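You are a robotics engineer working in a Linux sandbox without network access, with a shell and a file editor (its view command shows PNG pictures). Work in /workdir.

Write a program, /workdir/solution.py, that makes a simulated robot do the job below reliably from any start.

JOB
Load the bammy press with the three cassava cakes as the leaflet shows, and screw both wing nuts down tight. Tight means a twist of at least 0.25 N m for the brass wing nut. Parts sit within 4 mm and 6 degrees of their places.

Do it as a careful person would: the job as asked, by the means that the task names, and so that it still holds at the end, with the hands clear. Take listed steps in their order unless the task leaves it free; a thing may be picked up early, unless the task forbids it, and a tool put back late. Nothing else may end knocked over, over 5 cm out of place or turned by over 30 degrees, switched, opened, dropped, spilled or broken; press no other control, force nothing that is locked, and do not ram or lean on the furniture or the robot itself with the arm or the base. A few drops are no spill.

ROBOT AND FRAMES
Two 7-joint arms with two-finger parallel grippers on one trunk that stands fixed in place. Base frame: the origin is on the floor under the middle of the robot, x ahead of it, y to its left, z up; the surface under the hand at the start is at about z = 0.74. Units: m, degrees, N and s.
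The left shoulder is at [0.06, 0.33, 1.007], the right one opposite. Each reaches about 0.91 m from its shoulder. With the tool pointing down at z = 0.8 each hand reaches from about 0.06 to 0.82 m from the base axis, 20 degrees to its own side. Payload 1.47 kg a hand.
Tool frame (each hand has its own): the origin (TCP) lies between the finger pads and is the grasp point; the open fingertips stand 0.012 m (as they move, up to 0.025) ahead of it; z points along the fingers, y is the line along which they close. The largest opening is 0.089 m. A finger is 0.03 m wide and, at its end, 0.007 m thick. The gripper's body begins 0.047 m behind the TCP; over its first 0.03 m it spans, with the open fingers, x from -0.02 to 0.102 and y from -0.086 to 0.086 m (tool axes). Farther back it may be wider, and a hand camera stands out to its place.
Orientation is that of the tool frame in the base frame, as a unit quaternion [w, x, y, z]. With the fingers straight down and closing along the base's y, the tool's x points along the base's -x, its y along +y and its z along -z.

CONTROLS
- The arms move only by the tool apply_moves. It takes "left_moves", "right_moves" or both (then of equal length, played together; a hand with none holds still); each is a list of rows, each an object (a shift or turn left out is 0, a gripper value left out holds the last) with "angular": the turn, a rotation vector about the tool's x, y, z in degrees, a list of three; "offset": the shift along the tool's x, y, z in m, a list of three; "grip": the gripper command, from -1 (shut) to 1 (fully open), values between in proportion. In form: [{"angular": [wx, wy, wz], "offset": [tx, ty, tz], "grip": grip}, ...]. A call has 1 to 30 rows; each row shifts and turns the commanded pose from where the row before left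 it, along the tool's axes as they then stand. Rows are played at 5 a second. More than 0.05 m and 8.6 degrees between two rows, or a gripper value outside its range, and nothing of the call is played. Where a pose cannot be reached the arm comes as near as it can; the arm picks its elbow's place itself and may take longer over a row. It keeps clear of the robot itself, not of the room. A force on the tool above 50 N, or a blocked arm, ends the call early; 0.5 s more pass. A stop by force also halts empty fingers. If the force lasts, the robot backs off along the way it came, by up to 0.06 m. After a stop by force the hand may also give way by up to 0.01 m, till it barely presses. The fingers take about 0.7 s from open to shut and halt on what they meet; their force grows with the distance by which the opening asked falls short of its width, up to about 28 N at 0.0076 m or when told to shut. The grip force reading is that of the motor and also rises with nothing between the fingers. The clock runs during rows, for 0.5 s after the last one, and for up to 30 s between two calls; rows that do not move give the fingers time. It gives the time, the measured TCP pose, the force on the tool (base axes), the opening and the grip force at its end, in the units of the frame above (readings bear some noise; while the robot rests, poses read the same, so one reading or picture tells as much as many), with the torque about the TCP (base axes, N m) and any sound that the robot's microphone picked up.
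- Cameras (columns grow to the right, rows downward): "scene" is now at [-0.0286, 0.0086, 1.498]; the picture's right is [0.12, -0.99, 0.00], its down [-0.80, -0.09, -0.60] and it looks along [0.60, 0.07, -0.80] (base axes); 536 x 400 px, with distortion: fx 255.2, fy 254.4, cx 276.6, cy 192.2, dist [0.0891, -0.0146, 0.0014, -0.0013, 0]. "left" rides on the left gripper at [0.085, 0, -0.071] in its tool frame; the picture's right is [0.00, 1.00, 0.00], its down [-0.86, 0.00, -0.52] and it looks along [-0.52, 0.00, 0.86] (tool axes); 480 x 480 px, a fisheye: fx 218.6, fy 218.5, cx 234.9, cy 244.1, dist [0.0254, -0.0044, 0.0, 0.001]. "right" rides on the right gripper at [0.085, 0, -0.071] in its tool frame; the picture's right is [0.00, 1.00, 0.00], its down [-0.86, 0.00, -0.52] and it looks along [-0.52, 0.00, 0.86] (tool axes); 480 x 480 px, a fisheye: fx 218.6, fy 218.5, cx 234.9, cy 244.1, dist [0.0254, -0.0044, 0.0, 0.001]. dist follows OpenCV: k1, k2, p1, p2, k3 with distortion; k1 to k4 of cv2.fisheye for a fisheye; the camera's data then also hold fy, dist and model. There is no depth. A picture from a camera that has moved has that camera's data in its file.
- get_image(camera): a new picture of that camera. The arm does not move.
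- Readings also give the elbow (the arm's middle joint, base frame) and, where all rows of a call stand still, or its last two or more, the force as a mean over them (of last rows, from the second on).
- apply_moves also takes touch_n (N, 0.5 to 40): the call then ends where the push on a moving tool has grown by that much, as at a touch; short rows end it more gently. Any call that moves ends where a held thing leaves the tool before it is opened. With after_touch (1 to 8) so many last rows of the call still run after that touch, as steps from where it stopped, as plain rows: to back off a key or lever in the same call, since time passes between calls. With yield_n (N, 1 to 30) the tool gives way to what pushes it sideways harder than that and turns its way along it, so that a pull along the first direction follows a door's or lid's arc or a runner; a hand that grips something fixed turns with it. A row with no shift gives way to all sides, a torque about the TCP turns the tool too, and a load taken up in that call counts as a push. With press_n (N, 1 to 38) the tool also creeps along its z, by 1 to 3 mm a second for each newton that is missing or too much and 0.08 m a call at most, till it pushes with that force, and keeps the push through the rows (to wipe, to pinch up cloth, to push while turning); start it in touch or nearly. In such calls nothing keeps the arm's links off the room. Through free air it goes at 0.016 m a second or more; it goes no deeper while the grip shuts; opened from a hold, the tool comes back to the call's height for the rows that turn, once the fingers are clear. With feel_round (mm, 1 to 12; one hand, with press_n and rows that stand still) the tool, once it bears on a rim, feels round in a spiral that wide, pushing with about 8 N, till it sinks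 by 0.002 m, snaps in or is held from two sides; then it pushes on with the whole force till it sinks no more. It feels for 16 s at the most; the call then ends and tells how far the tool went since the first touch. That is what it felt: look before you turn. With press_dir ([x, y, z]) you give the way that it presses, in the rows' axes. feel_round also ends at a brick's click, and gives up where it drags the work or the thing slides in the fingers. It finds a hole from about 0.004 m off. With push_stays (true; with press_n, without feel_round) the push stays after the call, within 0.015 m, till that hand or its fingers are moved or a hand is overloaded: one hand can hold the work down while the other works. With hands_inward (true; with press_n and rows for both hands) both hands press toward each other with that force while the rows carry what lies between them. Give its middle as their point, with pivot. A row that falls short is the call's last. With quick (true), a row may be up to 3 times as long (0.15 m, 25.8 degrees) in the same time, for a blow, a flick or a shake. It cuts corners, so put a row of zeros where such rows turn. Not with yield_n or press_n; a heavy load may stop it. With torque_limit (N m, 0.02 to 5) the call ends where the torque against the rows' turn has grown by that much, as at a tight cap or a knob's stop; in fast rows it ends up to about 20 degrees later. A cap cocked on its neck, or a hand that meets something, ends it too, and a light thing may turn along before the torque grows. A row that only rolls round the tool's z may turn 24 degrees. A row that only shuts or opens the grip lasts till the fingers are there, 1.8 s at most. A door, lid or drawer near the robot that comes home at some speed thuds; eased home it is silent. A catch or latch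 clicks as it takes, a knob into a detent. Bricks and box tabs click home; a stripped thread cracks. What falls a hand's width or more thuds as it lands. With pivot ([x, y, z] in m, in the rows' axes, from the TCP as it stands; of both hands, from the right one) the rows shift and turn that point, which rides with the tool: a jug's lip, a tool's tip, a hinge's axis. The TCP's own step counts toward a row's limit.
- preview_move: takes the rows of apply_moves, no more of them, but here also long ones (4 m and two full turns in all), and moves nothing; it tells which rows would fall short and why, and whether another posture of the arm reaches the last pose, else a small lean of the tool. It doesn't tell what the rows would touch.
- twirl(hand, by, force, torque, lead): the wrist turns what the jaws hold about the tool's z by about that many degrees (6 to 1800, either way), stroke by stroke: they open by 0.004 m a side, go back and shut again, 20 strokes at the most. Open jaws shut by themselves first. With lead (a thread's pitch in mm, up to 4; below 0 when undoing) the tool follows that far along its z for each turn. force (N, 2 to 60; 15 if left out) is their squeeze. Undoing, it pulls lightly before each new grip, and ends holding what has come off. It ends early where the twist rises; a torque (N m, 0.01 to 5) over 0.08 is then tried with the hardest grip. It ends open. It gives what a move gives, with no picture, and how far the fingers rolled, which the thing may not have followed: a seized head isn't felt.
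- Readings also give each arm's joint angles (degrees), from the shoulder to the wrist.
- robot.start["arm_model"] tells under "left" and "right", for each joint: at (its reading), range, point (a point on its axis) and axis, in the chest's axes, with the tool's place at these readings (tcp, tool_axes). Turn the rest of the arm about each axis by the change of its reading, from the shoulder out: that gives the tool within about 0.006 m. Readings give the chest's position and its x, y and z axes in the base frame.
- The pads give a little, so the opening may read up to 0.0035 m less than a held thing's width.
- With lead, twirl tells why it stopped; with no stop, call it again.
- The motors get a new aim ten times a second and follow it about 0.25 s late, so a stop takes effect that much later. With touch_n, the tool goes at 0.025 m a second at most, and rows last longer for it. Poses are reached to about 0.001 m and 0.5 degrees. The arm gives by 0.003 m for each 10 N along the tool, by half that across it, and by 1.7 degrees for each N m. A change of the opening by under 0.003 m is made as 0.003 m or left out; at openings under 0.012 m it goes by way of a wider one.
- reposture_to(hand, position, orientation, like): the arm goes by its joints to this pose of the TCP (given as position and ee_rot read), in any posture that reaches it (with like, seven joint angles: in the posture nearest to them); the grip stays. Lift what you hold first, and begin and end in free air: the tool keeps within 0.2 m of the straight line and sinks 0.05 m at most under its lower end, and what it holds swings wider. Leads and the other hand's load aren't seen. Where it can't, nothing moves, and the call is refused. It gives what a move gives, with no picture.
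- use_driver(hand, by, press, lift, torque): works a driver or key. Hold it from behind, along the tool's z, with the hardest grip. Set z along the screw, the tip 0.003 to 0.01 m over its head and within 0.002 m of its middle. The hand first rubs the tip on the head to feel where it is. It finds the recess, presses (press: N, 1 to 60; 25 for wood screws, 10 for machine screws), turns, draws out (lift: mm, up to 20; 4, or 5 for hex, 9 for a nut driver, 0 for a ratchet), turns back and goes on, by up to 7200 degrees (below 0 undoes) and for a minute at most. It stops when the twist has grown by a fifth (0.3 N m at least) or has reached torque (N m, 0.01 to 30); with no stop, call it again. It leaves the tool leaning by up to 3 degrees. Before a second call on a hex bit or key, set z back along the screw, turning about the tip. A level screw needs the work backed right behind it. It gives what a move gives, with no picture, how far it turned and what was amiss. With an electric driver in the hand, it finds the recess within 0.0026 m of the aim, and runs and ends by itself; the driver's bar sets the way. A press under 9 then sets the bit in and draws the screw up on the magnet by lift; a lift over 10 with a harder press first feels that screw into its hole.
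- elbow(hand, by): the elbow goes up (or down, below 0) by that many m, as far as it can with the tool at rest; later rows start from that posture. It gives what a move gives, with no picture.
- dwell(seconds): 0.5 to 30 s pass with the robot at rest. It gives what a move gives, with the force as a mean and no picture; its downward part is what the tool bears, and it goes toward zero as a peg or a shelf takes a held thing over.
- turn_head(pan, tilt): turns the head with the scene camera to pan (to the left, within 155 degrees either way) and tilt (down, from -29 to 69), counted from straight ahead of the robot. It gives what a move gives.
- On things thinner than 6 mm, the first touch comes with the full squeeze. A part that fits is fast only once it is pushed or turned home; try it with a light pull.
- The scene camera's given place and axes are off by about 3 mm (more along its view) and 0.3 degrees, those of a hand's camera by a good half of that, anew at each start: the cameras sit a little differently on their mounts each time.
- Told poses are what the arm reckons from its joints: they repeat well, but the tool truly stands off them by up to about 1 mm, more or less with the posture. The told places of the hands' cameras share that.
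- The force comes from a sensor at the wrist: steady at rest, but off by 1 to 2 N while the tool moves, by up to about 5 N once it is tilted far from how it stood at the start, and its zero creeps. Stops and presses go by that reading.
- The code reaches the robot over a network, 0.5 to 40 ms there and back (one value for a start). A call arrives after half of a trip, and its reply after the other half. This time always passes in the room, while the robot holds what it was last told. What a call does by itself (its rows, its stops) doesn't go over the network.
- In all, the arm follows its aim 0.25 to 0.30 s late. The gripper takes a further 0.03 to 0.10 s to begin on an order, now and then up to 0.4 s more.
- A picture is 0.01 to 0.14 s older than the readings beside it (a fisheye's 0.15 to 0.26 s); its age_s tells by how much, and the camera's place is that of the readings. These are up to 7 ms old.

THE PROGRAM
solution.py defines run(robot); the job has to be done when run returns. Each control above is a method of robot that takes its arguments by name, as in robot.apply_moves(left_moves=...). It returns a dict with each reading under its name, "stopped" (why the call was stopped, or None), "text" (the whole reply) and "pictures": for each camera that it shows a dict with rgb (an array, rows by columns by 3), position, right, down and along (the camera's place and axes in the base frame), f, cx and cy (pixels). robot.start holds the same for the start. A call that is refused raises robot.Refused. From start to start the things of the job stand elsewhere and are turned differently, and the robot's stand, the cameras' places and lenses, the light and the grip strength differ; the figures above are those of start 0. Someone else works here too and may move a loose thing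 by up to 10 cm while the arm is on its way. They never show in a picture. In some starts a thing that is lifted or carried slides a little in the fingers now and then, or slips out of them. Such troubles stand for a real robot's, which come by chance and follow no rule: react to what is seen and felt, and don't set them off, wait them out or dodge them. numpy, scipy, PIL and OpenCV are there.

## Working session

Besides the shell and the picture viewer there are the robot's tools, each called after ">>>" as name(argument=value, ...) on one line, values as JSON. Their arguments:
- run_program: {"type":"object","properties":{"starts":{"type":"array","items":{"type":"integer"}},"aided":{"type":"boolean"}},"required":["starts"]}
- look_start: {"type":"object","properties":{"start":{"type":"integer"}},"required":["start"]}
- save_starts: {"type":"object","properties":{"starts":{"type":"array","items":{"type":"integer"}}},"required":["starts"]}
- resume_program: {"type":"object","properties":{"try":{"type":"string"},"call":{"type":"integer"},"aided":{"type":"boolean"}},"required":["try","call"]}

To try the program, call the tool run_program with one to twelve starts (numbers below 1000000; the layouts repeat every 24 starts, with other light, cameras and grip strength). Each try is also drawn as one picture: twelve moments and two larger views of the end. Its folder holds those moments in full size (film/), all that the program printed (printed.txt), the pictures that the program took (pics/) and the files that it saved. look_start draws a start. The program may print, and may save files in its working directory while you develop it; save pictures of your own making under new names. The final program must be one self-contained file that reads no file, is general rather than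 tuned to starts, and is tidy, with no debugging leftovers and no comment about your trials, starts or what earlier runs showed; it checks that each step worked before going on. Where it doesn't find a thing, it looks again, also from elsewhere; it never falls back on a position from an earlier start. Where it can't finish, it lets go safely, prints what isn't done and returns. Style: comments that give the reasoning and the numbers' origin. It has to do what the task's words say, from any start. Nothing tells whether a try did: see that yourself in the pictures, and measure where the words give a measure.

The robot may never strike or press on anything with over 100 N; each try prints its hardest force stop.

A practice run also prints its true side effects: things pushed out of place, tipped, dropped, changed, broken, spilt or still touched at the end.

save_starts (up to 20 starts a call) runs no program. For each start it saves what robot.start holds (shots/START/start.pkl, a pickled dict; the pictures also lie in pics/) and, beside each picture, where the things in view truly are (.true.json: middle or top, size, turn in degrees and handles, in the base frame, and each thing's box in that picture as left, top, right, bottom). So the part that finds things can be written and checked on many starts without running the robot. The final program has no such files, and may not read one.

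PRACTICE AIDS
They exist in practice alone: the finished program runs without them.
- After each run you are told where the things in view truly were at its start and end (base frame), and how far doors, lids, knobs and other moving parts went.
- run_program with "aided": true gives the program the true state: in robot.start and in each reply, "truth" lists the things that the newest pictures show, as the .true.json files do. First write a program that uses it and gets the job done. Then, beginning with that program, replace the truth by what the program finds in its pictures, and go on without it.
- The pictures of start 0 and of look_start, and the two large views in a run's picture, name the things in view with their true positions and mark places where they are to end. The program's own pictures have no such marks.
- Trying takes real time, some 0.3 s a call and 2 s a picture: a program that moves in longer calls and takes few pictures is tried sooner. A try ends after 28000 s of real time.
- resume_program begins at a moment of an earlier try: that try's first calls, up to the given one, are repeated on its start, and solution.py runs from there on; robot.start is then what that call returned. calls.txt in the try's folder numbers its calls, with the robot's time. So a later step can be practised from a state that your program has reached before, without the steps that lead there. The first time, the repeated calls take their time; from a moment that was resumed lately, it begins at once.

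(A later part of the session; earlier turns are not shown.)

```bash
cd /workdir; cat src/e_arm.py src/f_plan.py
```

```text
# ---------------------------------------------------------------- the arms

DOWN = frame(axes=np.diag([-1.0, 1.0, -1.0]))    # fingers down, camera on the -x side
WIDE = 0.0887                                     # the opening at grip 1


class Trouble(Exception):
    """A step did not go as it should."""


def swing_and_yaw(pose):
    """Split a tool's attitude into a yaw about the vertical and, after it, a swing away from it."""
    axis = np.cross(-UP, pose[:3, 2])
    swing = unit(axis) * np.degrees(np.arccos(np.clip(-pose[2, 2], -1, 1)))
    return swing, heading(turn(*-swing) @ pose @ DOWN)


class Arm:
    # From the arm's model: upper arm and forearm together, and the wrist's centre behind and beside the TCP.
    STRETCH, WRIST_BACK, WRIST_ASIDE = 0.649, 0.247, 0.076
    ROLL_LIMIT = 150    # of the last joint's 175 degrees; the rest is for the elbow's drift

    def __init__(self, robot, side):
        self.robot, self.side = robot, side
        self.sign = 1 if side == "left" else -1
        self.shoulder = np.add(robot.start["chest position"], robot.start["arm_model"][side]["point"][0])
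        self.mount = np.zeros(6)    # the error of its camera's mount
        self.bias = np.eye(4)       # and of its own reckoning, so that both arms agree on where the press is
        self.read(robot.start)

    def read(self, reply):
        w, x, y, z = reply[self.side + "_ee_rot"]
        self.pose = self.bias @ frame(reply[self.side + "_position"], Rotation.from_quat([x, y, z, w]).as_matrix())
        self.opening = reply[self.side + "_gripper_width"]
        self.squeeze = reply[self.side + "_grasp_force"]
        self.force = np.array(reply[self.side + "_contact_force"])
        self.torque = np.array(reply[self.side + "_ft_torque"])
        self.reply = reply
        return reply["stopped"]

    # ---- where the arm can go

    def outward(self, position):
        return bearing(position[:2] - self.shoulder[:2])

    def roll(self, pose):
        """The last joint's angle, near enough: 0 with the camera on the side away from the shoulder."""
        return wrap(swing_and_yaw(pose)[1] - self.outward(pose[:3, 3] - self.WRIST_BACK * pose[:3, 2]) - 180)

    def slack(self, pose):
        """How much farther the arm could stretch at this pose."""
        to_flange = pose[:3, 3] - self.WRIST_BACK * pose[:3, 2] - self.shoulder
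        along = to_flange @ pose[:3, 2]
        across = np.sqrt(max(to_flange @ to_flange - along ** 2, 0))
        return self.STRETCH - np.hypot(along, across - self.WRIST_ASIDE)

    def reaches(self, pose, spare=0.012):
        """The arm is neither stretched nor folded up (a wrist nearer than 0.2 m), and the roll is in range."""
        return spare < self.slack(pose) < self.STRETCH - 0.2 and abs(self.roll(pose)) < self.ROLL_LIMIT

    def drawn_in(self, pose):
        """The pose, moved towards the shoulder as far as is needed to reach it."""
        inward = unit((self.shoulder - pose[:3, 3]) * (1, 1, 0))
        return shift(*(inward * 1.1 * max(0, 4 * MM - self.slack(pose)))) @ pose

    def stance(self, x, y, z, roll=0.0, tilt=0.0):
        """A tool pose with that roll, its fingers leaning away from the shoulder by tilt."""
        return shift(x, y, z) @ turn(z=self.outward(np.array([x, y]))) @ turn(y=-tilt) @ turn(z=180 + roll) @ DOWN

    def within(self, pose, radius, z):
        """An upright stance at that height, as near to a pose as the radius from the shoulder allows."""
        out = pose[:2, 3] - self.shoulder[:2]
        x, y = self.shoulder[:2] + unit(out) * np.clip(np.linalg.norm(out), 0.3, radius)
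        return self.stance(x, y, z, self.roll(pose) if pose[2, 2] < 0 else 0)

    def course(self, start, end, shares):
        """Poses along the straight line; the tool yaws the way round that the last joint allows."""
        (swing_a, yaw_a), (swing_b, yaw_b) = swing_and_yaw(start), swing_and_yaw(end)
        sweep = self.roll(end) - self.roll(start) + wrap(self.outward(end[:3, 3]) - self.outward(start[:3, 3]))
        sweep = wrap(yaw_b - yaw_a) if abs(wrap(yaw_b - yaw_a)) < 20 else sweep + wrap(yaw_b - yaw_a - sweep)
        return [shift(*(start[:3, 3] * (1 - s) + end[:3, 3] * s)) @ turn(*(swing_a * (1 - s) + swing_b * s))
                @ turn(z=yaw_a + sweep * s) @ DOWN for s in shares]

    def steps(self, start, end, length, angle):
        """The course cut into steps of at most that length and angle."""
        probe = self.course(start, end, [0, 0.01])
        count = max(np.linalg.norm(end[:3, 3] - start[:3, 3]) / length,
                    100 * np.linalg.norm(turn_between(*probe)) / angle, 1)
        return self.course(start, end, np.linspace(0, 1, int(np.ceil(count)) + 1)[1:])

    # ---- moving

    def play(self, rows, **options):
        return self.read(self.robot.apply_moves(**{self.side + "_moves": rows}, **options))

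    def follow(self, poses, **options):
        """Play the poses as rows. Returns why the robot stopped, or None."""
        for first in range(0, len(poses), 30):
            chain = [self.pose, *poses[first:first + 30]]
            rows = [{"offset": (inverse(a) @ b)[:3, 3].tolist(), "angular": turn_between(a, b).tolist()}
                    for a, b in zip(chain, chain[1:])]
            stopped = self.play(rows, **options)
            if stopped:
                return stopped
        return None

    def go(self, *goals, speed=0.2, rest=0):
        """Move through free air, and then stand for so many rows."""
        poses = []
        for start, end in zip([self.pose, *goals], goals):
            poses += self.steps(start, end, speed / 5, 7.5)
        stopped = self.follow(poses + [goals[-1]] * rest)
        if stopped or np.linalg.norm(self.pose[:3, 3] - goals[-1][:3, 3]) > 10 * MM:
            raise Trouble(f"the {self.side} arm did not get where it was sent ({stopped})")

    def feel(self, goal, force, step):
        """Move in short steps till the goal or a touch. Returns how far short of the goal it ended."""
        self.follow(self.steps(self.pose, goal, step, 3), touch_n=force)
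        return float((goal[:3, 3] - self.pose[:3, 3]) @ goal[:3, 2])

    def repose(self, goal):
        """Go by the joints to a pose high above the table, ending with the elbow up."""
        x, y, z, w = Rotation.from_matrix(goal[:3, :3]).as_quat()
        like = [-self.sign * self.outward(goal[:3, 3]), 20, 0, 95, 0, 60, self.sign * self.roll(goal)]
        try:
            self.read(self.robot.reposture_to(hand=self.side, position=goal[:3, 3].tolist(),
                                              orientation=[w, x, y, z], like=like))
        except self.robot.Refused:
            self.go(goal)

    def correct(self, correction, views):
        """Put its reckoning right, also for pictures already taken."""
        self.bias, self.pose = correction @ self.bias, correction @ self.pose
        for view in views:
            view.move(correction)

    def open_to(self, opening):
        rows = [{"grip": float(np.clip(2 * opening / WIDE - 1, -1, 1))}]
        if self.play(rows):    # a stop may have halted the fingers on their way
            self.play(rows)

    def rest(self, seconds):
        self.read(self.robot.dwell(seconds=seconds))

    def look(self):
        self.rest(0.5)    # a picture is up to 0.26 s older than its readings
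        picture = self.robot.get_image(camera=self.side)["pictures"][self.side]
        return View(picture, self.pose, self.opening, self.mount, self.bias)


# ---------------------------------------------------------------- planning

@dataclasses.dataclass(frozen=True)
class Grip:
    """A way to take a part; lengths in mm."""
    width: int               # of the part between the pads
    tips: tuple              # lowest and highest place for the fingertips above the part's underside
    yaws: tuple = (0, 180)   # of the tool against the part
    leans: tuple = (0,)      # about the tool's x: only for parts that cannot be met from the side that suits the arm
    asked: int = 0           # the opening asked for to hold it
    drop: int = 3            # how far above its seat it may be let go
    beyond: float = 4        # how far past that height the hand goes on if it feels nothing
    shy: float = 4           # the part is not in if it is stopped higher than this on the way there
    fits: bool = True        # whether the part can go into the press in this grip
    corner: float = 0        # how far a pitched pad's lowest corner is brought to the part's axis, as a share

    def holds(self, arm):
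        """Whether the readings are those of fingers on such a part. Empty and at rest, the squeeze reads under 0.3 N."""
        return abs(arm.opening / MM - (self.asked or self.width)) < 5 and arm.squeeze > 0.6


ALL_ROUND = tuple(range(0, 360, 15))
GRIPS = {
    # The fingers meet the 9 mm fences just before the pan is down.
    PAN: [Grip(82, (7, 11), leans=(0, -12, 12), drop=10, shy=2.5)],
    # The fingertips stay above the pan's wall, which stands 14 mm over the seats.
    RING: [Grip(59, (17, 26), ALL_ROUND, drop=5, shy=2.5)],
    # A cake gives 1 mm for 0.65 N, so this squeezes it with some 3 N, well under the 7 N that dent it.
    # There is no room for fingers in a ring: the cake is let go once its lower end is in.
    CAKE: [Grip(50, (7, 13), ALL_ROUND, asked=42, drop=36, beyond=1)],
    # By the knob, above the ring's rim; it is let go just above its cake, so as not to dent it.
    PLUNGER: [Grip(24, (21, 30), ALL_ROUND, beyond=-1.5, shy=5)],
    # The studs stand 35 mm over its seat: well down that way, both are in their holes.
    BAR: [Grip(34, (3, 11), leans=(0, -12, 12, -24, 24), shy=10)],
    # By the hub: the pads miss the wings up to 27 degrees either way. By the tips of the wings only to move it.
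    # The hub is so low that a pitched pad meets it with a corner only, and would squeeze it out from beside its middle.
    NUT: [Grip(20, (3, 6), (0, 22, 158, 180, 202, 338), corner=0.6), Grip(45, (4, 12), (90, 270), fits=False)],
}
PITCH = (-24, 46)                  # how far the tool may pitch about its closing axis; below 0 the camera dips
HOVER, HIGH = 45 * MM, 120 * MM    # how far back from a grasp the part is looked at


def excess_pitch(held):
    """By how much more than it may the tool would have to pitch to stand its load upright."""
    pitch = np.degrees(np.arctan2(held[0, 2], -held[2, 2]))
    return pitch - np.clip(pitch, *PITCH)


@dataclasses.dataclass
class Hold:
    """A planned grasp. It is square if the part stands level and the tool points straight down on it."""
    arm: Arm
    grip: Grip
    tool: np.ndarray
    opening: float
    square: bool
    cost: float


@dataclasses.dataclass
class Load:
    """How a thing sits in the hand: its pose in the tool frame as it was taken, and as it is held now."""
    hold: Hold
    taken: np.ndarray
    held: np.ndarray


class Planner:
    """Finds poses and ways for a hand that are clear of everything but the thing that it deals with."""

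    # Room to spare round the hand, gap between each pad and the part (mm), and the price of making do with that.
    ROOM = ((7, 8, 0), (4, 5, 1.5), (1.5, 3, 4))
    LINK = lathe([(70, 0), (50, -50), (1, -70)], sides=12, spacing=12 * MM).skin()    # underside of wrist or forearm

    def __init__(self, world, thing):
        self.world, self.thing, self.shape = world, thing, thing and thing.shape
        bodies = world.bodies(thing)
        self.relief = functools.lru_cache(None)(lambda margin: Relief(bodies, margin * MM))

    def lift(self, arm, tool, opening, margin):
        """How far the hand, at an opening in mm, and the arm behind it have to rise to be clear."""
        wrist = tool[:3, 3] - arm.WRIST_BACK * tool[:3, 2]
        links = [self.LINK + wrist + share * (arm.shoulder - wrist) for share in (0, 0.15, 0.3)]
        return self.relief(margin).lift(np.vstack([carry(tool, hand_shape(opening).skin), *links]))

    @staticmethod
    def strain(arm, tool):
        """A price for postures near the arm's limits, and a small one for turning the hand."""
        return ((arm.roll(tool) / arm.ROLL_LIMIT) ** 4 + max(0, 2 - arm.slack(tool) / (20 * MM))
                + np.linalg.norm(turn_between(arm.pose, tool)) / 300)

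    def grasps(self, arm, pose, square):
        """Price, grip and tool pose of each grasp on the thing at that pose that the arm can reach."""
        for grip in GRIPS[self.shape]:
            ends = [(x * 15 * MM, y * grip.width * MM / 2, 0) for x in SIDES for y in SIDES]
            for yaw, pitch, side in itertools.product(grip.yaws, range(-96, 97, 12), grip.leans):
                if square != (grip.fits and pitch == side == 0 and lean(pose) < 8):
                    continue
                # The middle of the pads, 8 mm behind the fingertips, lies on the part's axis.
                tips = turn(z=yaw) @ DOWN @ turn(y=pitch) @ turn(x=side) @ shift(z=8 * MM)
                rise = grip.tips[0] * MM - carry(tips, ends)[:, 2].min()
                aside = -grip.corner * carry(tips, (-15 * MM * np.sign(tips[2, 0].round(3)), 0, 0))[:2]
                tool = pose @ shift(*aside, rise) @ tips @ shift(z=-fingertip(grip.width * MM))
                if tool[2, 2] < -0.64 and tool[2, 0] > -0.5 and arm.reaches(tool) and arm.reaches(tool @ shift(z=-HIGH)):
                    failures = sum(apart(tool, failed) < 20 * MM and np.linalg.norm(turn_between(tool, failed)) < 25
                                   for failed in self.world.failed)
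                    price = (lean(tool) / 12 + 6 * abs(tool[2, 1]) + abs(excess_pitch(inverse(tips))) / 6
                             + (not grip.fits) + 3 * failures)
                    yield price + self.strain(arm, tool), grip, tool

    def hold(self, arm, pose, square):
        """The best grasp that is clear of the other things, or None; if square, one that can fit the part to the press."""
        best = None
        for cost, grip, tool in sorted(self.grasps(arm, pose, square), key=lambda grasp: grasp[0]):
            for margin, gap, price in self.ROOM:
                if best and cost + price >= best.cost:
                    break
                opening = min(grip.width + 2 * gap, 88)
                passes = [(0, grip.width), (0, opening), (HOVER / 2, opening), (HOVER, opening), (HIGH, opening)]
                rise = max(0, 2 * MM + max(self.lift(arm, tool @ shift(z=-back), width, margin) for back, width in passes))
                total = cost + price + rise / (3 * MM)
                if rise < (grip.tips[1] - grip.tips[0]) * MM and not (best and total >= best.cost):
                    best = Hold(arm, grip, shift(z=rise) @ tool, opening * MM, square, total)
        return best

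    def release(self, arm, grip, held, pose, yaws, margin):
        """The best tool pose in which to let the thing go at that pose, turned by one of the yaws; or None.

        held is the thing's pose in the tool frame. Where the fingers have no room, it is let go higher up.
        """
        options = []
        for yaw in yaws:
            tool = pose @ turn(z=yaw) @ inverse(held)
            if arm.reaches(tool, 8 * MM) and arm.reaches(shift(z=HOVER) @ tool, 8 * MM):
                drop = max(0, *(self.lift(arm, tool, width, margin) + MM for width in (grip.width, min(grip.width + 10, 88))))
                if drop < grip.drop * MM:
                    options.append((self.strain(arm, tool) + drop / (10 * MM), shift(z=drop) @ tool))
        return min(options, key=lambda option: option[0])[1] if options else None

    def seating(self, arm, place, held=None):
        """The tool pose that lets the thing go in its place in the press, or None."""
        grip = GRIPS[self.shape][0]
        if held is None:
            held = inverse(shift(z=grip.tips[0] * MM + fingertip(grip.width * MM)) @ DOWN)
        if self.shape is NUT:
            yaws = [arm.outward(place[:3, 3]) + 90 - heading(place @ inverse(held))]    # a stroke begins at a roll of 90
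        else:
            # The fingers close across the press, where the neighbours leave room.
            yaws = np.array([0, 180]) - self.shape.round * heading(inverse(held))
        return self.release(arm, grip, held, place, yaws, 3)

    def staging(self, arm, grip, held, takers, towards):
        """The tool pose that sets the thing down on a free spot from which one of the takers can take it squarely.

        A thing that had fallen over is turned upright as far as the tool can pitch; it drops the rest of the way.
        """
        righted = shift(*held[:3, 3]) @ turn(y=excess_pitch(held)) @ frame(axes=held[:3, :3])
        low, high = self.world.area
        spots = np.mgrid[low[0] + 0.09:0.8:0.025, low[1] + 0.09:high[1] - 0.09:0.025].reshape(2, -1).T
        detour = 0.7 * np.linalg.norm(spots - self.thing.pose[:2, 3], axis=1) + np.linalg.norm(spots - towards[:2, 3], axis=1)
        for room in (35, 20, 8):
            for (x, y), yaw in itertools.product(spots[np.argsort(detour)], [0] if self.shape.round else range(0, 180, 30)):
                pose = standing(x, y, TABLE, yaw)
                points = carry(pose, self.shape.skin[::7])
                if (self.relief(room).under(points).max() > TABLE + MM
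                        or np.any(points[:, :2] < low + 0.04) or np.any(points[:, :2] > high - 0.04)):
                    continue
                tool = self.release(arm, dataclasses.replace(grip, drop=10), righted, pose, grip.yaws, 7)
                # Well within reach, so that a little sliding or a rough first measure does not spoil it.
                if tool is not None and any(taker.slack(shift(z=0.1) @ pose @ DOWN) > 0.04 and self.hold(taker, pose, True)
                                            for taker in takers):
                    lowest = carry(tool @ held, self.shape.corners)[:, 2].min()
                    return shift(z=max(TABLE - lowest, self.lift(arm, tool, grip.width, 7) + MM)) @ tool
        return None

    def dragging(self, arms):
        """An arm, a pose of its shut fingers on top of the thing, and a way that draws it to where it can be taken; or None."""
        middle, points = self.thing.middle, carry(self.thing.pose, self.shape.skin)
        top = Relief([(self.shape, self.thing.pose)], 0)
        tools = [(arm, arm.stance(*middle[:2], TABLE, roll, tilt) @ shift(z=-fingertip(0)) @ shift(x=aside * MM))
                 for tilt in (0, -15, 20, 40) for aside in (0, -8, 8) for arm in arms for roll in range(-135, 136, 15)]
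        tools = [(arm, shift(z=top.lift(carry(tool, hand_shape(0).skin))) @ tool) for arm, tool in tools]
        tools = [(arm, tool) for arm, tool in tools if arm.reaches(tool) and self.lift(arm, tool, 0, 2) < MM]
        # The ways that lead farthest from everything else come first.
        ways = [way for length in (50, 100) for way, _ in circles([0 * UP], length * MM, 16)]
        for way in sorted(ways, key=lambda way: np.mean(self.relief(30).under(points + way) > TABLE + MM)):
            stages = np.linspace(0.2, 1, 5)[:, None] * way
            pose = standing(*(middle + way)[:2], TABLE, heading(self.thing.pose))
            if (all(self.relief(0).lift(points + stage) < 2 * MM for stage in stages)
                    and any(self.hold(arm, pose, square) for square in (True, False) for arm in arms)):
                for arm, tool in tools:
                    if arm.reaches(shift(*way) @ tool) and all(self.lift(arm, shift(*stage) @ tool, 0, 2) < MM for stage in stages):
                        return arm, tool, way
        return None

    def route(self, arm, goal, held=None):
        """Poses that lead to the goal, or to the lowest clear point above it.

        A carried thing is kept low and over bare table if it can be, so that little harm is done if it slips.
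        """
        cloud = hand_shape(round(arm.opening / MM)).skin[::2]
        if held is not None:
            cloud = np.vstack([cloud, carry(held, self.shape.skin[::3])])
        relief, clearance = self.relief(15), 20 * MM    # room for a load to slide down in the fingers
        middle = arm.course(arm.pose, goal, [0.5])[0]
        options = []
        for aside in [None, *itertools.product((-0.2, -0.1, 0, 0.1), (-0.2, -0.1, 0, 0.1, 0.2))]:
            corners = [arm.pose, goal] if aside is None else [arm.pose, shift(*aside) @ middle, goal]
            poses = [arm.pose] + [pose for a, b in zip(corners, corners[1:]) for pose in arm.steps(a, b, 12 * MM, 2.5)]
            lifts = np.array([max(0, relief.lift(carry(pose, cloud)) + clearance) for pose in poses])
            # Rise early and sink late, by at most 10 mm from one pose to the next.
            away = np.maximum(abs(np.subtract.outer(*[np.arange(len(poses))] * 2)) - 1, 0)
            lifts = (lifts - 10 * MM * away).max(1)
            poses = [shift(z=lift) @ pose for lift, pose in zip(lifts, poses)]
            if all(arm.slack(pose) > -8 * MM for pose in poses[::2]) and (aside is None or arm.reaches(corners[1])):
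                options.append((np.sum(1 + lifts / (30 * MM)), poses))
                if held is None or options[0][0] < 1.3 * len(poses):
                    break
        if not options:
            raise Trouble(f"the {arm.side} arm finds no clear way")
        poses = min(options, key=lambda option: option[0])[1]
        return [arm.drawn_in(pose) for pose in poses[:-1:3] + poses[-1:]]


def choose(world, arms, things, place=None):
    """Of the things, the one to take next for a place, and how; None if none can be taken.

    One that can go straight in comes first, then one that would have to be brought nearer anyway.
    The places are filled from the left, so among equals it is the leftmost.
    """
    options = []
    for thing in things:
        planner = Planner(world, thing)
        holds = [planner.hold(arm, thing.pose, True) or planner.hold(arm, thing.pose, False) for arm in arms]
        holds = [(not hold.square or place is None or planner.seating(hold.arm, place) is None, hold) for hold in holds if hold]
        if holds:
            detour, hold = min(holds, key=lambda option: 10 * option[0] + option[1].cost)
            options.append(((detour, hold.square, -thing.pose[1, 3]), thing, hold))
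    return min(options, key=lambda option: option[0])[1:] if options else None
```

```bash
cd /workdir; sed -n 1,290p src/g_job.py
```

```text
# ---------------------------------------------------------------- the job

# The leaflet's order. For each kind: the height of its places over the table, and where they lie along the press (mm).
SEATS, STUDS = (76, 0, -76), (148, -148)
STACK = {PAN: (30, [0]), RING: (34, SEATS), CAKE: (34, SEATS), PLUNGER: (56, SEATS), BAR: (102, [0]), NUT: (132, STUDS)}
CLEAR = 0.97    # a height of the TCP well above the studs
# How a part can shift in the hand: along the pads, across them and down, then turns about these.
SAGGING, SWINGING = (0.1 * MM, 1 * MM, 4 * MM, 1e-4, 1e-4, 1e-4), (2 * MM, 1 * MM, 4 * MM, 1, 8, 1)
# Where to try a part that is stopped on its way in: steps of the play that the parts have, so that no gap is missed.
ROUND_ABOUT = [0 * UP] + [spot for radius, count in ((1.6, 6), (3.2, 10)) for spot, _ in circles([0 * UP], radius * MM, count)]
LEAD, TRAVEL = 1.25 * MM, 8 * MM                 # the thread's pitch, and a nut's way from its start to the bar
TIGHT = 0.42                                     # N m: the 0.25 asked for, the thread's drag and a margin


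class Job:
    def __init__(self, robot):
        self.arms = [Arm(robot, "right"), Arm(robot, "left")]
        self.world = self.press = None
        self.vacant = []                       # the places still to be filled, in order, each as the part that belongs there
        self.turned = collections.Counter()    # degrees that the nut of each place has been run down
        self.arm = None                        # the one that is not parked
        self.part = None                       # the thing being dealt with
        self.load = None                       # and how it sits in the hand, once it is taken

    # ---- getting about

    def rise(self):
        """Draw the hand in and up to where it can swing freely. Near a straight wrist it is best not turned meanwhile."""
        arm = self.arm
        if arm.pose[2, 3] < CLEAR - 15 * MM or arm.pose[0, 3] > 0.68:
            goal = frame(arm.within(arm.pose, 0.6, CLEAR)[:3, 3], arm.pose[:3, :3])
            try:
                arm.go(*(Planner(self.world, None).route(arm, arm.drawn_in(goal)) if self.world else [goal]))
            except Trouble:
                if arm.pose[2, 3] < CLEAR - 40 * MM:
                    raise

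    def park(self):
        if self.arm:
            self.rise()
            self.arm.repose(self.arm.stance(0.36, 0.5 * self.arm.sign, 1.0))
            self.arm = None

    def visit(self, arm, goal):
        """Bring the empty hand to a pose from above, with the other arm out of the way."""
        if self.arm is not arm:
            self.park()
        self.arm = arm
        self.rise()
        arm.repose(arm.within(goal, 0.6, CLEAR))
        arm.go(*Planner(self.world, None).route(arm, goal), goal)

    def carry_to(self, planner, tool):
        self.arm.go(*planner.route(self.arm, tool, self.load.held), speed=0.15)

    # ---- looking

    def survey(self):
        """Find everything on the table, and each camera's true place on its hand."""
        # Each hand's camera sees its half of the table from four stations; for the far side the hand leans out.
        tour = (0.36, 0.5, 1.0, 0), (0.72, 0.53, 0.96, 25), (0.72, 0.18, 0.96, 25), (0.42, 0.17, 1.0, 0)
        stations = {arm: [arm.stance(x, y * arm.sign, z, 0, tilt) for x, y, z, tilt in tour] for arm in self.arms}
        for arm in self.arms:
            arm.repose(stations[arm][0])
        views = {}
        for arm in self.arms:
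            self.park()
            self.arm, views[arm] = arm, []
            for station in stations[arm]:
                arm.go(station)
                views[arm].append(arm.look())
        everything = [view for arm in self.arms for view in views[arm]]
        self.world = World(everything)
        self.world.discover(everything, PRESS, 0.25)    # the cameras do not agree well as yet
        self.search(PRESS)
        if not self.world.of(PRESS):
            raise Trouble("the press is nowhere to be seen")
        self.press = self.world.of(PRESS)[0]
        for arm in reversed(self.arms):
            everything += self.calibrate(arm, views[arm])
        for shape in COUNT:
            self.world.discover(everything, shape)
        dbg_world(self.world)  # dev
        for shape in COUNT:
            self.search(shape)
        self.vacant = [Thing(shape, self.press.pose @ shift(x * MM, 0, height * MM))
                       for shape, (height, spots) in STACK.items() for x in spots]

    def calibrate(self, arm, earlier):
        """Look at the press with the hand turned four ways: the mount's error turns with it and so stands out."""
        centre = arm.within(self.press.pose, 0.62, 0.93)[:3, 3]
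        aside = np.cross(UP, unit((centre - arm.shoulder) * (1, 1, 0)))
        views = []
        for k, roll in enumerate((-135, -45, 45, 135)):
            station = arm.stance(*(centre + aside * 0.07 * (-1) ** k), roll)
            if k:
                arm.go(station)
            else:
                self.visit(arm, station)
            views.append(arm.look())
        near = [view for view in earlier if apart(view.pose, self.press.pose) < 0.33]
        fit = Fit(views + near, PRESS, self.press.pose, SLIDING, WIDE_SEARCH + (2,), mount=np.zeros(6))
        dbg('calibrated', arm.side, '%.2f' % fit.score, fit.pose[:2, 3] * 1e3, '%.2f' % heading(fit.pose), fit.mount[:3] * 1e3, fit.mount[3:])  # dev
        if fit.score < 0.4:
            raise Trouble("the press is not seen well enough")
        arm.mount = fit.mount
        for view in earlier:
            view.remount(arm.mount)
        if arm.side == "left":
            # The left arm says where the press is; its x is to point to the robot's left.
            self.press.pose = fit.pose @ turn(z=180 * (fit.pose[1, 0] < 0))
        else:
            arm.correct(self.press.pose @ inverse(fit.pose), earlier + views)
        return views

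    def align(self, view):
        """The arm's reckoning is off by a millimetre or two that change with its posture: put it right by the press."""
        others = self.world.bodies(self.press, self.press.pose)
        fit = Fit([view], PRESS, self.press.pose, (2 * MM, 2 * MM, 1e-6, 1e-4, 1e-4, 0.3), others=others)
        spot = carry(inverse(self.press.pose), self.arm.pose[:3, 3])
        dbg('   align %.2f %d' % (fit.score, fit.count), (carry(self.press.pose, spot) - carry(fit.pose, spot))[:2] * 1e3)  # dev
        if fit.count > 50 and fit.score > 0.7:
            self.arm.correct(shift(*(carry(self.press.pose, spot) - carry(fit.pose, spot))), [view])

    def look_round(self, arm, pose):
        """Two pictures of a spot from opposite sides."""
        views = []
        for roll in (-70, 70):
            self.visit(arm, arm.stance(*arm.within(pose, 0.66, 0.93)[:3, 3], roll))
            views.append(arm.look())
        return views

    def search(self, shape, near=None):
        """Look about, nearest to a pose first, till all things of a kind are known."""
        spots = [(arm, arm.stance(x, y * arm.sign, 0.94, 0, 25 * (x > 0.6))) for arm in self.arms
                 for x in (0.33, 0.52, 0.72) for y in (0.08, 0.3, 0.52)]
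        if near is not None:
            spots.sort(key=lambda spot: apart(spot[1], near))
        for arm, station in spots:
            if len(self.world.of(shape)) >= COUNT[shape]:
                return
            dbg('searching', shape.name, station[:3, 3])  # dev
            self.visit(arm, station)
            self.world.review(arm.look())

    # ---- taking and setting down

    def examine(self, views):
        """Measure the part with one more picture, which also shows whether anything has been moved."""
        views.append(self.arm.look())
        self.world.review(views[-1], self.part)
        if self.part not in self.world.things:
            raise Trouble(f"the {self.part.shape.name} is not where it was")
        score = self.world.measure(self.part, views)  # dev
        dbg_thing('measured %.2f' % score, self.part, views[-1])  # dev
        #+self.world.measure(self.part, views)

    def approach(self, hold):
        """Come close over the part, looking from afar and from near. Returns the grasp as it is then."""
        arm, part = hold.arm, self.part
        # Seen face on, a tilt hardly shows.
        views = self.look_round(arm, part.pose) if lean(part.pose) > 1 else []
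        self.visit(arm, hold.tool @ shift(z=-HIGH))
        self.examine(views)
        planner, planned = Planner(self.world, part), copy.copy(part)
        hold = planner.hold(arm, part.pose, True) or planner.hold(arm, part.pose, False)
        if hold:
            high = hold.tool @ shift(z=-HIGH)
            arm.open_to(hold.opening)
            arm.go(*planner.route(arm, high), high, hold.tool @ shift(z=-HOVER), speed=0.15)
            self.examine(views)
        if not hold or np.linalg.norm(part.middle - planned.middle) > 6 * MM or abs(lean(part.pose) - lean(planned.pose)) > 10:
            self.part = None    # it is untouched, and now better known
            raise Trouble(f"the {part.shape.name} lies otherwise than was thought")
        spin = 0 if part.shape.round or lean(part.pose) > 1 else wrap(heading(part.pose) - heading(planned.pose), 180)
        change = shift(*part.middle) @ turn(z=spin) @ shift(*-planned.middle)
        hold.tool, part.pose = change @ hold.tool, change @ planned.pose
        arm.go(hold.tool @ shift(z=-HOVER), speed=0.05)
        return hold

    def take(self, hold):
        """Grasp the part, lift it a little and see how it sits in the hand."""
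        hold = self.approach(hold)
        arm, shape = hold.arm, self.part.shape
        short = arm.feel(hold.tool, 5, 4 * MM)
        dbg_arm('down', arm, hold.tool)  # dev
        if short > 2.5 * MM or not self.shut(hold.grip):
            self.world.failed.append(hold.tool)
            arm.open_to(hold.opening)
            raise Trouble(f"the fingers did not get round the {shape.name}")
        dbg_arm('shut', arm, hold.tool)  # dev
        # The pads centre the part and turn it their way; along them it stays where it stood.
        x, _, z = (inverse(arm.pose) @ hold.tool)[:3, 3]
        held = shift(x, 0, z) @ inverse(hold.tool) @ self.part.pose
        held = held @ turn(z=shape.round * (bearing(held[1, :2]) - 90))
        self.load = Load(hold, held, held)
        arm.go(arm.drawn_in(shift(z=25 * MM) @ arm.pose), speed=0.06)
        if not self.gauge(arm.look()):
            raise Trouble(f"the {shape.name} did not come up with the hand")

    def shut(self, grip):
        """Shut the fingers on the part. Returns whether they hold it."""
        if not grip.asked:
            self.arm.open_to(0)
            return grip.holds(self.arm)
        # A soft part that is met fast bounces between the pads: close in by short steps and let it settle.
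        for opening in np.linspace(grip.width + 2, grip.asked, 4):
            self.arm.open_to(opening * MM)
            dbg_arm('closing', self.arm)  # dev
        for _ in range(4):
            self.arm.rest(1)
            if grip.holds(self.arm) and abs(self.arm.opening / MM - grip.asked) < 1.5:
                break
        return grip.holds(self.arm)

    def gauge(self, view):
        """Measure how the load sits between the pads. Returns whether it is there at all."""
        arm, load = self.arm, self.load
        believed = arm.pose @ load.held
        # One picture cannot tell how far off the part is, but it only slides straight down, or swings between the pads.
        axes = np.array([np.cross(arm.pose[:3, 1], UP), arm.pose[:3, 1], UP]).T
        ways = [(0, 0, SAGGING), (0.15, 0, SWINGING)] + [(0.15, sag * MM, SAGGING) for sag in (7, 14, 21)]
        fits = [(Fit([view], self.part.shape.held, shift(z=-sag) @ believed, spread, WIDE_SEARCH, axes=axes, slop=2), doubt)
                for doubt, sag, spread in ways]
        fit = max(fits, key=lambda entry: entry[0].score - entry[1])[0]
        dbg_held(self.part, load, inverse(arm.pose) @ fit.pose, fit, view, arm)  # dev
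        there = load.hold.grip.holds(arm)
        risen = (fit.pose - arm.pose @ load.taken)[2, 3]    # if so, the fit has caught lines of something behind it
        if there and fit.score > 0.6 and risen < 2.5 * MM:
            load.held = inverse(arm.pose) @ fit.pose
        self.part.pose = arm.pose @ load.held
        return there

    def let_go(self):
        """Open the fingers just clear of the load and draw back."""
        arm, load, self.load = self.arm, self.load, None
        self.part.pose = arm.pose @ load.held
        arm.open_to((load.hold.grip.width + 10) * MM)
        arm.go(arm.drawn_in(shift(z=HOVER) @ arm.pose), speed=0.1)

    def set_down(self):
        """Put the load on a free spot of the table from which it can be taken squarely when its turn comes."""
        arm, part, load = self.arm, self.part, self.load
        place = next(place.pose for place in self.vacant if place.shape is part.shape)
        planner = Planner(self.world_for(part.shape), part)
        takers = [taker for taker in self.arms if planner.seating(taker, place) is not None] or self.arms
        tool = planner.staging(arm, load.hold.grip, load.held, takers, place)
        if tool is None:
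            raise Trouble(f"there is no free spot for the {part.shape.name}")
        self.carry_to(Planner(self.world, part), tool)
        arm.feel(shift(z=-3 * MM) @ tool, 2.5, 2 * MM)
        dbg_arm('set down', arm, tool)  # dev
        self.let_go()
        part.pose = standing(*part.middle[:2], TABLE, heading(part.pose))

    def drag(self):
        """Draw a part that the fingers cannot get round into the open, with their shut tips on top of it."""
        plan = Planner(self.world, self.part).dragging(self.arms)
        if plan:
            arm, tool, _ = plan
            self.visit(arm, shift(z=HIGH) @ tool)
            self.examine([])
            plan = Planner(self.world, self.part).dragging([arm])
        if plan:
            arm, tool, way = plan
            arm.open_to(0)
            self.visit(arm, shift(z=15 * MM) @ tool)
            arm.feel(shift(z=-4 * MM) @ tool, 2, 2 * MM)
            dbg_arm('on top', arm, tool)  # dev
            # 4 N gives the rubber its grip, and does not dent a cake.
            down = (-UP @ arm.pose[:3, :3]).tolist()
            arm.follow([arm.pose] * 3 + arm.steps(arm.pose, shift(*way) @ arm.pose, 4 * MM, 3), press_n=4, press_dir=down)
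            dbg_arm('dragged', arm, shift(*way) @ tool)  # dev
            self.part.pose = shift(*way) @ self.part.pose

    # ---- fitting parts to the press

    def insert(self, place):
        """Put the load into its place, trying round about if it is stopped. Returns whether it went in."""
        arm, part, load = self.arm, self.part, self.load
        planner = Planner(self.world, part)
        # Right over the press, the bar's edges cannot be told from the plank's; so they are looked at from beside it.
        lookout = shift(-0.12, 0, 0.025) if part.shape is BAR else np.eye(4)
        for offset in ROUND_ABOUT:
            tool = planner.seating(arm, place.pose, load.held)
            if tool is None:
                return False
            self.carry_to(planner, lookout @ tool)
```

```bash
cd /workdir; sed -n 291,531p src/g_job.py; cat dev/hook.py; cat dev/stress.py; cat dev/resume.py
```

```text
            view = arm.look()
            if not self.gauge(view):
                raise Trouble(f"the {part.shape.name} has slipped out")
            self.align(view)
            tool = planner.seating(arm, place.pose, load.held)
            if tool is None:
                return False
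            aim = shift(*offset) @ tool
            over = shift(z=planner.relief(12).lift(carry(aim @ load.held, part.shape.skin)) + 5 * MM) @ aim
            arm.go(*planner.route(arm, aim, load.held), over, speed=0.1, rest=2)
            dbg_arm('over', arm, over)  # dev
            if self.lower(aim):
                return True
            arm.go(shift(z=over[2, 3] - arm.pose[2, 3] + 15 * MM) @ arm.pose, speed=0.05)
        return False

    def lower(self, aim):
        """Feel the load down to the aim. Returns whether it got there."""
        arm, shape, grip = self.arm, self.part.shape, self.load.hold.grip
        arm.feel(shift(z=-grip.beyond * MM) @ aim, 3, 2 * MM)
        dbg_arm('lowered', arm, aim)  # dev
        if shape is NUT:
            # A light push and a short turn start the thread; only a nut that has caught it stands a pull.
            arm.play([{}] * 3 + [{"angular": [0, 0, 20]}] * 3, press_n=3)
            dbg_arm('pressed', arm, aim)  # dev
            low = arm.pose
            arm.feel(shift(z=10 * MM) @ low, 4, 1 * MM)
            dbg_arm('pulled', arm, aim)  # dev
            return arm.pose[2, 3] - low[2, 3] < 5 * MM
        if shape in (PAN, RING) and grip.shy * MM < arm.pose[2, 3] - aim[2, 3] < 8 * MM:
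            arm.play([{}] * 4, press_n=5)    # one that only rubs on an edge slides in under a light push
            dbg_arm('pressed', arm, aim)  # dev
        return arm.pose[2, 3] - aim[2, 3] < grip.shy * MM

    def sits(self, place, views):
        """Whether the pictures show the part level in that place; if so, it is noted as done."""
        part = self.part
        others = self.world.bodies(part, place.pose)
        fit = Fit(views, part.shape.seated, place.pose, SLIDING, others=others)
        free = Fit(views, part.shape.seated, fit.pose, FREE, others=others)
        dbg('   seated? %.2f off' % fit.score, (inverse(place.pose) @ fit.pose)[:3, 3] * 1e3, '%.1f' % wrap(heading(fit.pose) - heading(place.pose), 180), 'free %.2f' % free.score, (inverse(place.pose) @ free.pose)[:3, 3] * 1e3, 'lean %.1f' % lean(free.pose))  # dev
        # The task allows 4 mm and 6 degrees; a ring caught on its collar stands 3 mm high and leans by just that.
        propped = free.score > fit.score + 0.15 and (lean(free.pose) > 4.5 or free.pose[2, 3] > place.pose[2, 3] + 2 * MM)
        if fit.score < 0.45 or apart(fit.pose, place.pose) > 4 * MM or propped:
            return False
        self.settle(place, fit.pose)
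        dbg_thing('seated', part, views[-1])  # dev
        return True

    def settle(self, place, pose):
        """Note the part as done. What goes into a pan or a ring has to go by where that really lies."""
        self.part.pose, self.part.fixed = pose, True
        if self.part not in self.world.things:
            self.world.things.append(self.part)
        self.vacant.remove(place)
        for later in self.vacant:
            if place.shape in (PAN, RING) and later.shape in (RING, CAKE, PLUNGER) and place.covers(later.pose):
                later.pose = pose @ inverse(place.pose) @ later.pose

    def screw(self, place):
        """Run the nut between the fingers down its stud in half turns, and tighten it."""
        arm, grip, self.load = self.arm, GRIPS[NUT][0], None
        x, y, top = place.pose[:3, 3] + UP * (grip.tips[0] * MM + fingertip(grip.width * MM))
        for _ in range(24):
            roll = arm.roll(arm.pose)
            rows = [{"angular": [0, 0, 20], "offset": [0, 0, LEAD * 20 / 360]}] * max(1, round((roll + 90) / 20))
            push = {} if self.turned[place] else {"press_n": 4}    # it starts the thread
            stopped = arm.play(rows, torque_limit=0.14, **push)
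            dbg_arm('stroke %d' % _, arm, arm.stance(x, y, top, arm.roll(arm.pose)))  # dev
            tight = stopped and self.tighten()
            self.turned[place] += roll - arm.roll(arm.pose)
            down = min(LEAD * self.turned[place] / 360, TRAVEL)
            arm.open_to(56 * MM)    # clear of the wings
            if tight:
                arm.go(arm.drawn_in(shift(z=HOVER) @ arm.pose), speed=0.1)
                if down < 0.7 * TRAVEL:
                    raise Trouble("the nut binds before it is down on the bar")
                self.settle(place, standing(x, y, place.pose[2, 3] - TRAVEL, heading(arm.pose)))
                return
            # Half a turn back, the pads stand to the wings as they did; it is more if they have slipped up against them.
            roll, back = arm.roll(arm.pose), 200 if stopped else 180
            arm.play([{"angular": [0, 0, -back / 9]}] * 9)
            arm.go(arm.stance(x, y, top - down, roll + back))
            arm.open_to(0)
            if arm.opening < 12 * MM:    # only the stud
                arm.open_to(56 * MM)
                break
        raise Trouble("the nut does not run down its stud")

    def tighten(self):
        """Turn on by small steps as far as the wrist goes. Returns whether the nut stood against the twist wanted.

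        The pads first slip round the hub, for up to 55 degrees, till they bear on the wings.
        """
        for _ in range(int(self.arm.roll(self.arm.pose) + Arm.ROLL_LIMIT) // 2):
            self.arm.play([{"angular": [0, 0, 2]}, {}, {}])
            dbg_arm('tighten', self.arm)  # dev
            if self.arm.torque[2] > TIGHT:
                return True
        return False

    def resume_screwing(self, place):
        """Take hold of a nut that already sits on its stud, and screw it down."""
        planner = Planner(self.world, self.part)
        for arm in self.arms:
            tool = planner.seating(arm, place.pose)
            if tool is not None:
                self.visit(arm, shift(z=HOVER) @ tool)
                self.align(arm.look())
                arm.open_to(56 * MM)
                arm.feel(shift(z=-min(LEAD * self.turned[place] / 360, TRAVEL)) @ tool, 5, 4 * MM)
                arm.open_to(0)
                self.screw(place)
                return

    # ---- going on after trouble

    def recover(self):
        """Keep the load if it is still in the hand; else free the hand and find the part again."""
        arm, part = self.arm, self.part
        if self.load:
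            if self.gauge(arm.look()):
                return
            width, self.load = self.load.hold.grip.width, None
            arm.open_to((width + 10) * MM)
        if arm and arm.pose[2, 3] < CLEAR - HOVER:
            arm.go(arm.drawn_in(arm.pose @ shift(z=-HOVER)), speed=0.1)
        if not part.fixed:
            if part in self.world.things:
                self.world.things.remove(part)
            if len(self.world.of(part.shape)) < COUNT[part.shape]:
                self.find(part)
        self.part = None

    def find(self, part):
        """Look for a part from two sides where it was last: on the table, in the press, then in any attitude; then all over."""
        shape, near = part.shape, part.pose
        arm = min(self.arms, key=lambda arm: np.linalg.norm(arm.shoulder - near[:3, 3]) - 0.1 * (arm is self.arm))
        views = self.look_round(arm, near)
        self.world.discover(views, shape)
        if len(self.world.of(shape)) >= COUNT[shape]:
            return
        places = [place for place in self.vacant if place.shape is shape is self.vacant[0].shape]
        if shape is not NUT and any(self.sits(place, views) for place in places):
            return
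        fit = hunt(views, shape, near, 60 * MM, self.world.bodies(near=near))
        dbg('   hunted', fit and ('%.2f' % fit.score, fit.pose[:3, 3] * 1e3, 'lean %.0f' % lean(fit.pose)))  # dev
        if fit and fit.score > 0.5:
            part.pose = fit.pose
            self.world.things.append(part)
            dbg_thing('hunted', part, views[-1])  # dev
            for place in places:
                if shape is NUT and apart(part.pose, place.pose) < 4 * MM and part.middle[2] > place.pose[2, 3] - TRAVEL:
                    self.resume_screwing(place)
        self.search(shape, near)

    # ---- the order of things

    def world_for(self, shape):
        """The world as it will be when a kind's turn comes."""
        return self.world.supposing(itertools.takewhile(lambda place: place.shape is not shape, self.vacant))

    def next_part(self, place):
        """The part to take next for a place, and how. That may be one that first has to be moved aside."""
        world, wanted = self.world, self.world.loose(place.shape)
        parts = [thing for thing in world.things if thing.shape in STACK and not thing.fixed]
        # A part that lies close to the press is moved before the growing stack walls it in.
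        walled_in = [thing for thing in parts if thing not in wanted and apart(thing.pose, self.press.pose) < 0.25
                     and not choose(self.world_for(thing.shape), self.arms, [thing])]
        choice = choose(world, self.arms, walled_in) or choose(world, self.arms, wanted, place.pose)
        if not choice:
            in_the_way = [thing for thing in parts if thing not in wanted and choose(world.supposing(without=thing), self.arms, wanted)]
            choice = choose(world, self.arms, in_the_way)
        if choice:
            return choice
        if wanted:
            self.part = wanted[0]    # it may also have been seen wrongly; either way it is then looked for afresh
            self.drag()
        else:
            self.search(place.shape)
        raise Trouble(f"no {place.shape.name} can be taken")

    def advance(self, place):
        """Take a part, and put it either into the place or down where it is easier to take."""
        if not self.load:
            self.part, hold = self.next_part(place)
            dbg('==', self.part.shape.name, self.part.pose[:3, 3], hold.arm.side, 'square' * hold.square, 'lean %.0f cost %.1f' % (lean(hold.tool), hold.cost), hold.arm.reply['t'])  # dev
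            self.take(hold)
        if not (self.part.shape is place.shape and self.load.hold.square and self.insert(place)):
            self.set_down()
        elif place.shape is NUT:
            self.screw(place)
        else:
            self.let_go()
            view = self.arm.look()
            self.align(view)
            if not self.sits(place, [view]):
                raise Trouble(f"the {place.shape.name} is not seen to sit in its place")
        self.part = None

    def fill(self, place):
        """Get a part into a place, however often it is moved or lost on the way."""
        for _ in range(12):
            try:
                if self.part:
                    self.recover()
                if place not in self.vacant:
                    return
                self.advance(place)
            except Trouble as trouble:
                dbg('!! TROUBLE', trouble)  # dev
                print(f"Trying again: {trouble}.")
        if place in self.vacant:
            raise Trouble(f"no {place.shape.name} could be put in its place")

    def stand_down(self):
        """Put down what is still in the hand, and take the arm out of the way."""
        if self.load:
            try:
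                self.set_down()
            except Trouble:
                self.arm.feel(shift(z=TABLE - self.arm.pose[2, 3]) @ self.arm.pose, 2.5, 4 * MM)
                if self.load:
                    self.let_go()
        self.park()


def run(robot):
    job = Job(robot)
    try:
        job.survey()
        for place in list(job.vacant):
            job.fill(place)
        print("The press is loaded and both wing nuts are tight.")
    except (Trouble, robot.Refused) as trouble:
        left = ", ".join(place.shape.name for place in job.vacant) or "everything"
        print(f"Not finished, as {trouble}. Still to be put in: {left}.")
    try:
        job.stand_down()
    except (Trouble, robot.Refused) as trouble:
        print(f"The arm could not be parked: {trouble}.")

# ---- dev hook
import pickle, time, traceback
LOG=[]; T0=time.time(); DBG=open('debug.txt','w'); CALLS=[0]
np.set_printoptions(precision=2,suppress=True,linewidth=200)
NAMES={'drip pan':'pan','pierced ring':'ring','cassava cake':'cake','wooden plunger':'plunger','press bar':'bar','brass wing nut':'nut','cassava board':'board','leaflet':'leaflet'}
def dbg(*a): print(*a,file=DBG,flush=True)
def _f(v,n=1): return ' '.join('%.*f'%(n,x) for x in v)
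def _true(view,thing,middle):
    c=[t for t in view.truth or [] if NAMES.get(t['name'])==thing.shape.name]
    return min(c,key=lambda t:np.linalg.norm(t['centre']-middle)) if c else None
def dbg_thing(tag,thing,view):
    t=_true(view,thing,thing.middle)
    dbg('  ',tag,thing.shape.name,_f(thing.middle*1e3),'yaw %.1f lean %.0f'%(heading(thing.pose),lean(thing.pose)),'' if not t else '| err '+_f((thing.middle-t['centre'])*1e3)+' yaw %.0f tilt %.0f'%(t['yaw'],t['tilt']))
def dbg_held(thing,load,seen,fit,view,arm):
    h=UP*thing.shape.height/2; t=_true(view,thing,carry(arm.pose@load.held,h))
    LOG[-1]['held']=(thing.shape.name,load.held.copy())
    dbg('   held %.2f seen-thought'%fit.score,_f((carry(seen,h)-carry(load.held,h))*1e3),'|',_f(turn_between(inverse(load.held),inverse(seen))),'' if not t else '| true-thought '+_f((carry(inverse(arm.pose),t['centre'])-carry(load.held,h))*1e3)+' tilt %.0f'%t['tilt'],'w %.1f sq %.1f'%(arm.opening*1e3,arm.squeeze))
def dbg_arm(tag,a,g=None):
    txt=a.reply['text']; k=max(txt.find('sound'),txt.find('heard'))
    dbg('  ',tag,'#%d t %.0f'%(CALLS[0],a.reply['t']),'w %.1f sq %.1f'%(a.opening*1e3,a.squeeze),'F',_f(a.force),'T',_f(a.torque,2),'' if g is None else 'err '+_f((a.pose[:3,3]-g[:3,3])*1e3)+' | '+_f(turn_between(g,a.pose)),(a.reply['stopped'] or '')[:50],txt[k-10:k+80] if k>=0 else '')
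def dbg_world(w): dbg('world',w.area,', '.join('%s %s'%(t.shape.name,_f(t.middle*1e3,0))+(' lean %.0f'%lean(t.pose))*int(lean(t.pose)>1) for t in w.things))
def look(self):
    self.read(self.robot.dwell(seconds=0.5))
    r=self.robot.get_image(camera=self.side); picture=r["pictures"][self.side]
    LOG.append(dict(tag=traceback.extract_stack()[-2].name,hand=self.side,pic=dict(picture),last={k:v for k,v in self.reply.items() if k not in('pictures','text','truth')},truth=r.get('truth'),mount=self.mount.copy(),bias=self.bias.copy(),world=[(t.shape.name,t.pose.copy(),t.fixed) for t in JOB[0].world.things] if JOB[0].world else []))
    LOG[-1]['pic']['png']=cv2.imencode('.png',LOG[-1]['pic'].pop('rgb'))[1]
    v=View(picture,self.pose,self.opening,self.mount,self.bias); v.n=len(LOG)-1; v.truth=r.get('truth')
    dbg(f'      pic {v.n} {LOG[-1]["tag"]} {self.side} #{CALLS[0]} t={self.reply["t"]:.0f}')
    return v
Arm.look=look
JOB=[None]; _init=Job.__init__
def init(self,robot): JOB[0]=self; _init(self,robot)
Job.__init__=init
class Proxy:
    def __init__(self,r): self._r=r; self.start=r.start; self.Refused=r.Refused
    def __getattr__(self,n):
        f=getattr(self._r,n)
        def call(**k):
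            CALLS[0]+=1
            try: r=f(**k)
            except self.Refused as e: dbg('   REFUSED',n,str(e)[:200]); raise
            if r.get('stopped') and 'touch_n' not in k and 'torque_limit' not in k: dbg('   STOPPED',n,'#%d'%CALLS[0],r['stopped'][:200])
            return r
        return call
_run=run
def run(robot):
    try: _run(Proxy(robot))
    except Exception: dbg(traceback.format_exc()); raise
    finally:
        pickle.dump(LOG,open('log.pkl','wb')); print('real time',round(time.time()-T0),'pictures',len(LOG))

# ---- dev: drop parts near the press
DROPPED=set(); RNG=[None]; KINDS=[None]
_carry=Job.carry_to
def carry_to(self,planner,tool):
    if RNG[0] is None:
        RNG[0]=np.random.default_rng(int(self.arm.robot.start['pictures']['scene']['rgb'].sum()))
        KINDS[0]=MASKS[RNG[0].integers(len(MASKS))]; dbg('KINDS',[k.name for k in KINDS[0]])
    rng=RNG[0]; place=self.vacant[0]; arm=self.arm
    if traceback.extract_stack()[-2].name=='insert' and place not in DROPPED and place.shape in KINDS[0]:
        DROPPED.add(place)
        route=planner.route(arm,planner.seating(arm,place.pose,self.load.held),self.load.held)
        fine=[(i,p) for i,(a,b) in enumerate(zip(route,route[1:])) for p in arm.steps(a,b,3*MM,3)]
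        near=[(i,p) for i,p in fine if abs(carry(inverse(self.press.pose),(p@self.load.held)[:3,3]))[1]<.075 and abs(carry(inverse(self.press.pose),(p@self.load.held)[:3,3]))[0]<.19]
        i,p=near[rng.integers(len(near))]
        arm.go(*route[:i+1],p,speed=.15)
        grip=self.load.hold.grip
        dbg('DROP',place.shape.name,'at',_f(carry(inverse(self.press.pose),carry(p@self.load.held,UP*place.shape.height/2))*1e3,0),'for',_f(carry(inverse(self.press.pose),place.middle)*1e3,0))
        arm.open_to(min(grip.width+8,88.7)*MM); arm.rest(.5); arm.open_to(grip.asked*MM)
        raise Trouble('forced drop')
    _carry(self,planner,tool)
Job.carry_to=carry_to
_round=Job.look_round
def look_round(self,arm,pose):
    views=_round(self,arm,pose); seen={}
    if self.part and traceback.extract_stack()[-2].name=='find':
        for v in views:
            for t in v.truth or []:
                if NAMES.get(t['name'])==self.part.shape.name and not any(o.shape is self.part.shape and np.linalg.norm(o.middle-t['centre'])<.004 for o in self.world.things):
                    seen['%s tilt %.0f'%(_f(carry(inverse(self.press.pose),t['centre'])*1e3,0),t['tilt'])]=1
        dbg('LIES',self.part.shape.name,' / '.join(seen) or 'unseen','pics',views[0].n,views[1].n)
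    return views
Job.look_round=look_round
_fill=Job.fill
def fill(self,place):
    try: _fill(self,place)
    except Trouble as t:
        dbg('FAILED',t); raise
    if place in DROPPED: dbg('RECOVERED',place.shape.name)
Job.fill=fill
MASKS=[(PAN,RING,NUT),(RING,CAKE,BAR),(CAKE,PLUNGER,NUT),(PLUNGER,BAR,NUT),(PAN,BAR,NUT)]

# ---- dev: take up a loaded press from the truth
_survey=Job.survey
def survey(self):
    keep=Job.search; Job.search=lambda s,shape,near=None: keep(s,shape,near) if shape is PRESS else None
    _survey(self); Job.search=keep
    self.visit(self.arm,self.arm.within(self.press.pose,.55,CLEAR)); v=self.arm.look()
    for place in list(self.vacant):
        hidden=place.shape is CAKE and any(NAMES.get(t['name'])=='plunger' and np.linalg.norm(t['centre'][:2]-place.middle[:2])<.005 for t in v.truth)
        c=[t for t in v.truth if NAMES.get(t['name'])==place.shape.name and np.linalg.norm(t['centre']-place.middle)<.01]
        if c or hidden:
            self.part=Thing(place.shape,place.pose); self.settle(place,shift(*(c[0]['centre']-place.middle))@place.pose if c else place.pose)
    self.part=None
    self.world.things=[t for t in self.world.things if t.fixed or not self.press.covers(t.pose)]
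    dbg_world(self.world)
    for shape in COUNT: self.search(shape)
Job.survey=survey
_discover=World.discover
def discover(self,views,shape,enough=.5):
    if shape is PRESS and not self.of(PRESS):
        pan=[t for v in views for t in v.truth if t['name']=='drip pan'][0]
        self.things.append(Thing(PRESS,standing(*pan['centre'][:2],TABLE,90)))
    else: _discover(self,views,shape,enough)
World.discover=discover
```

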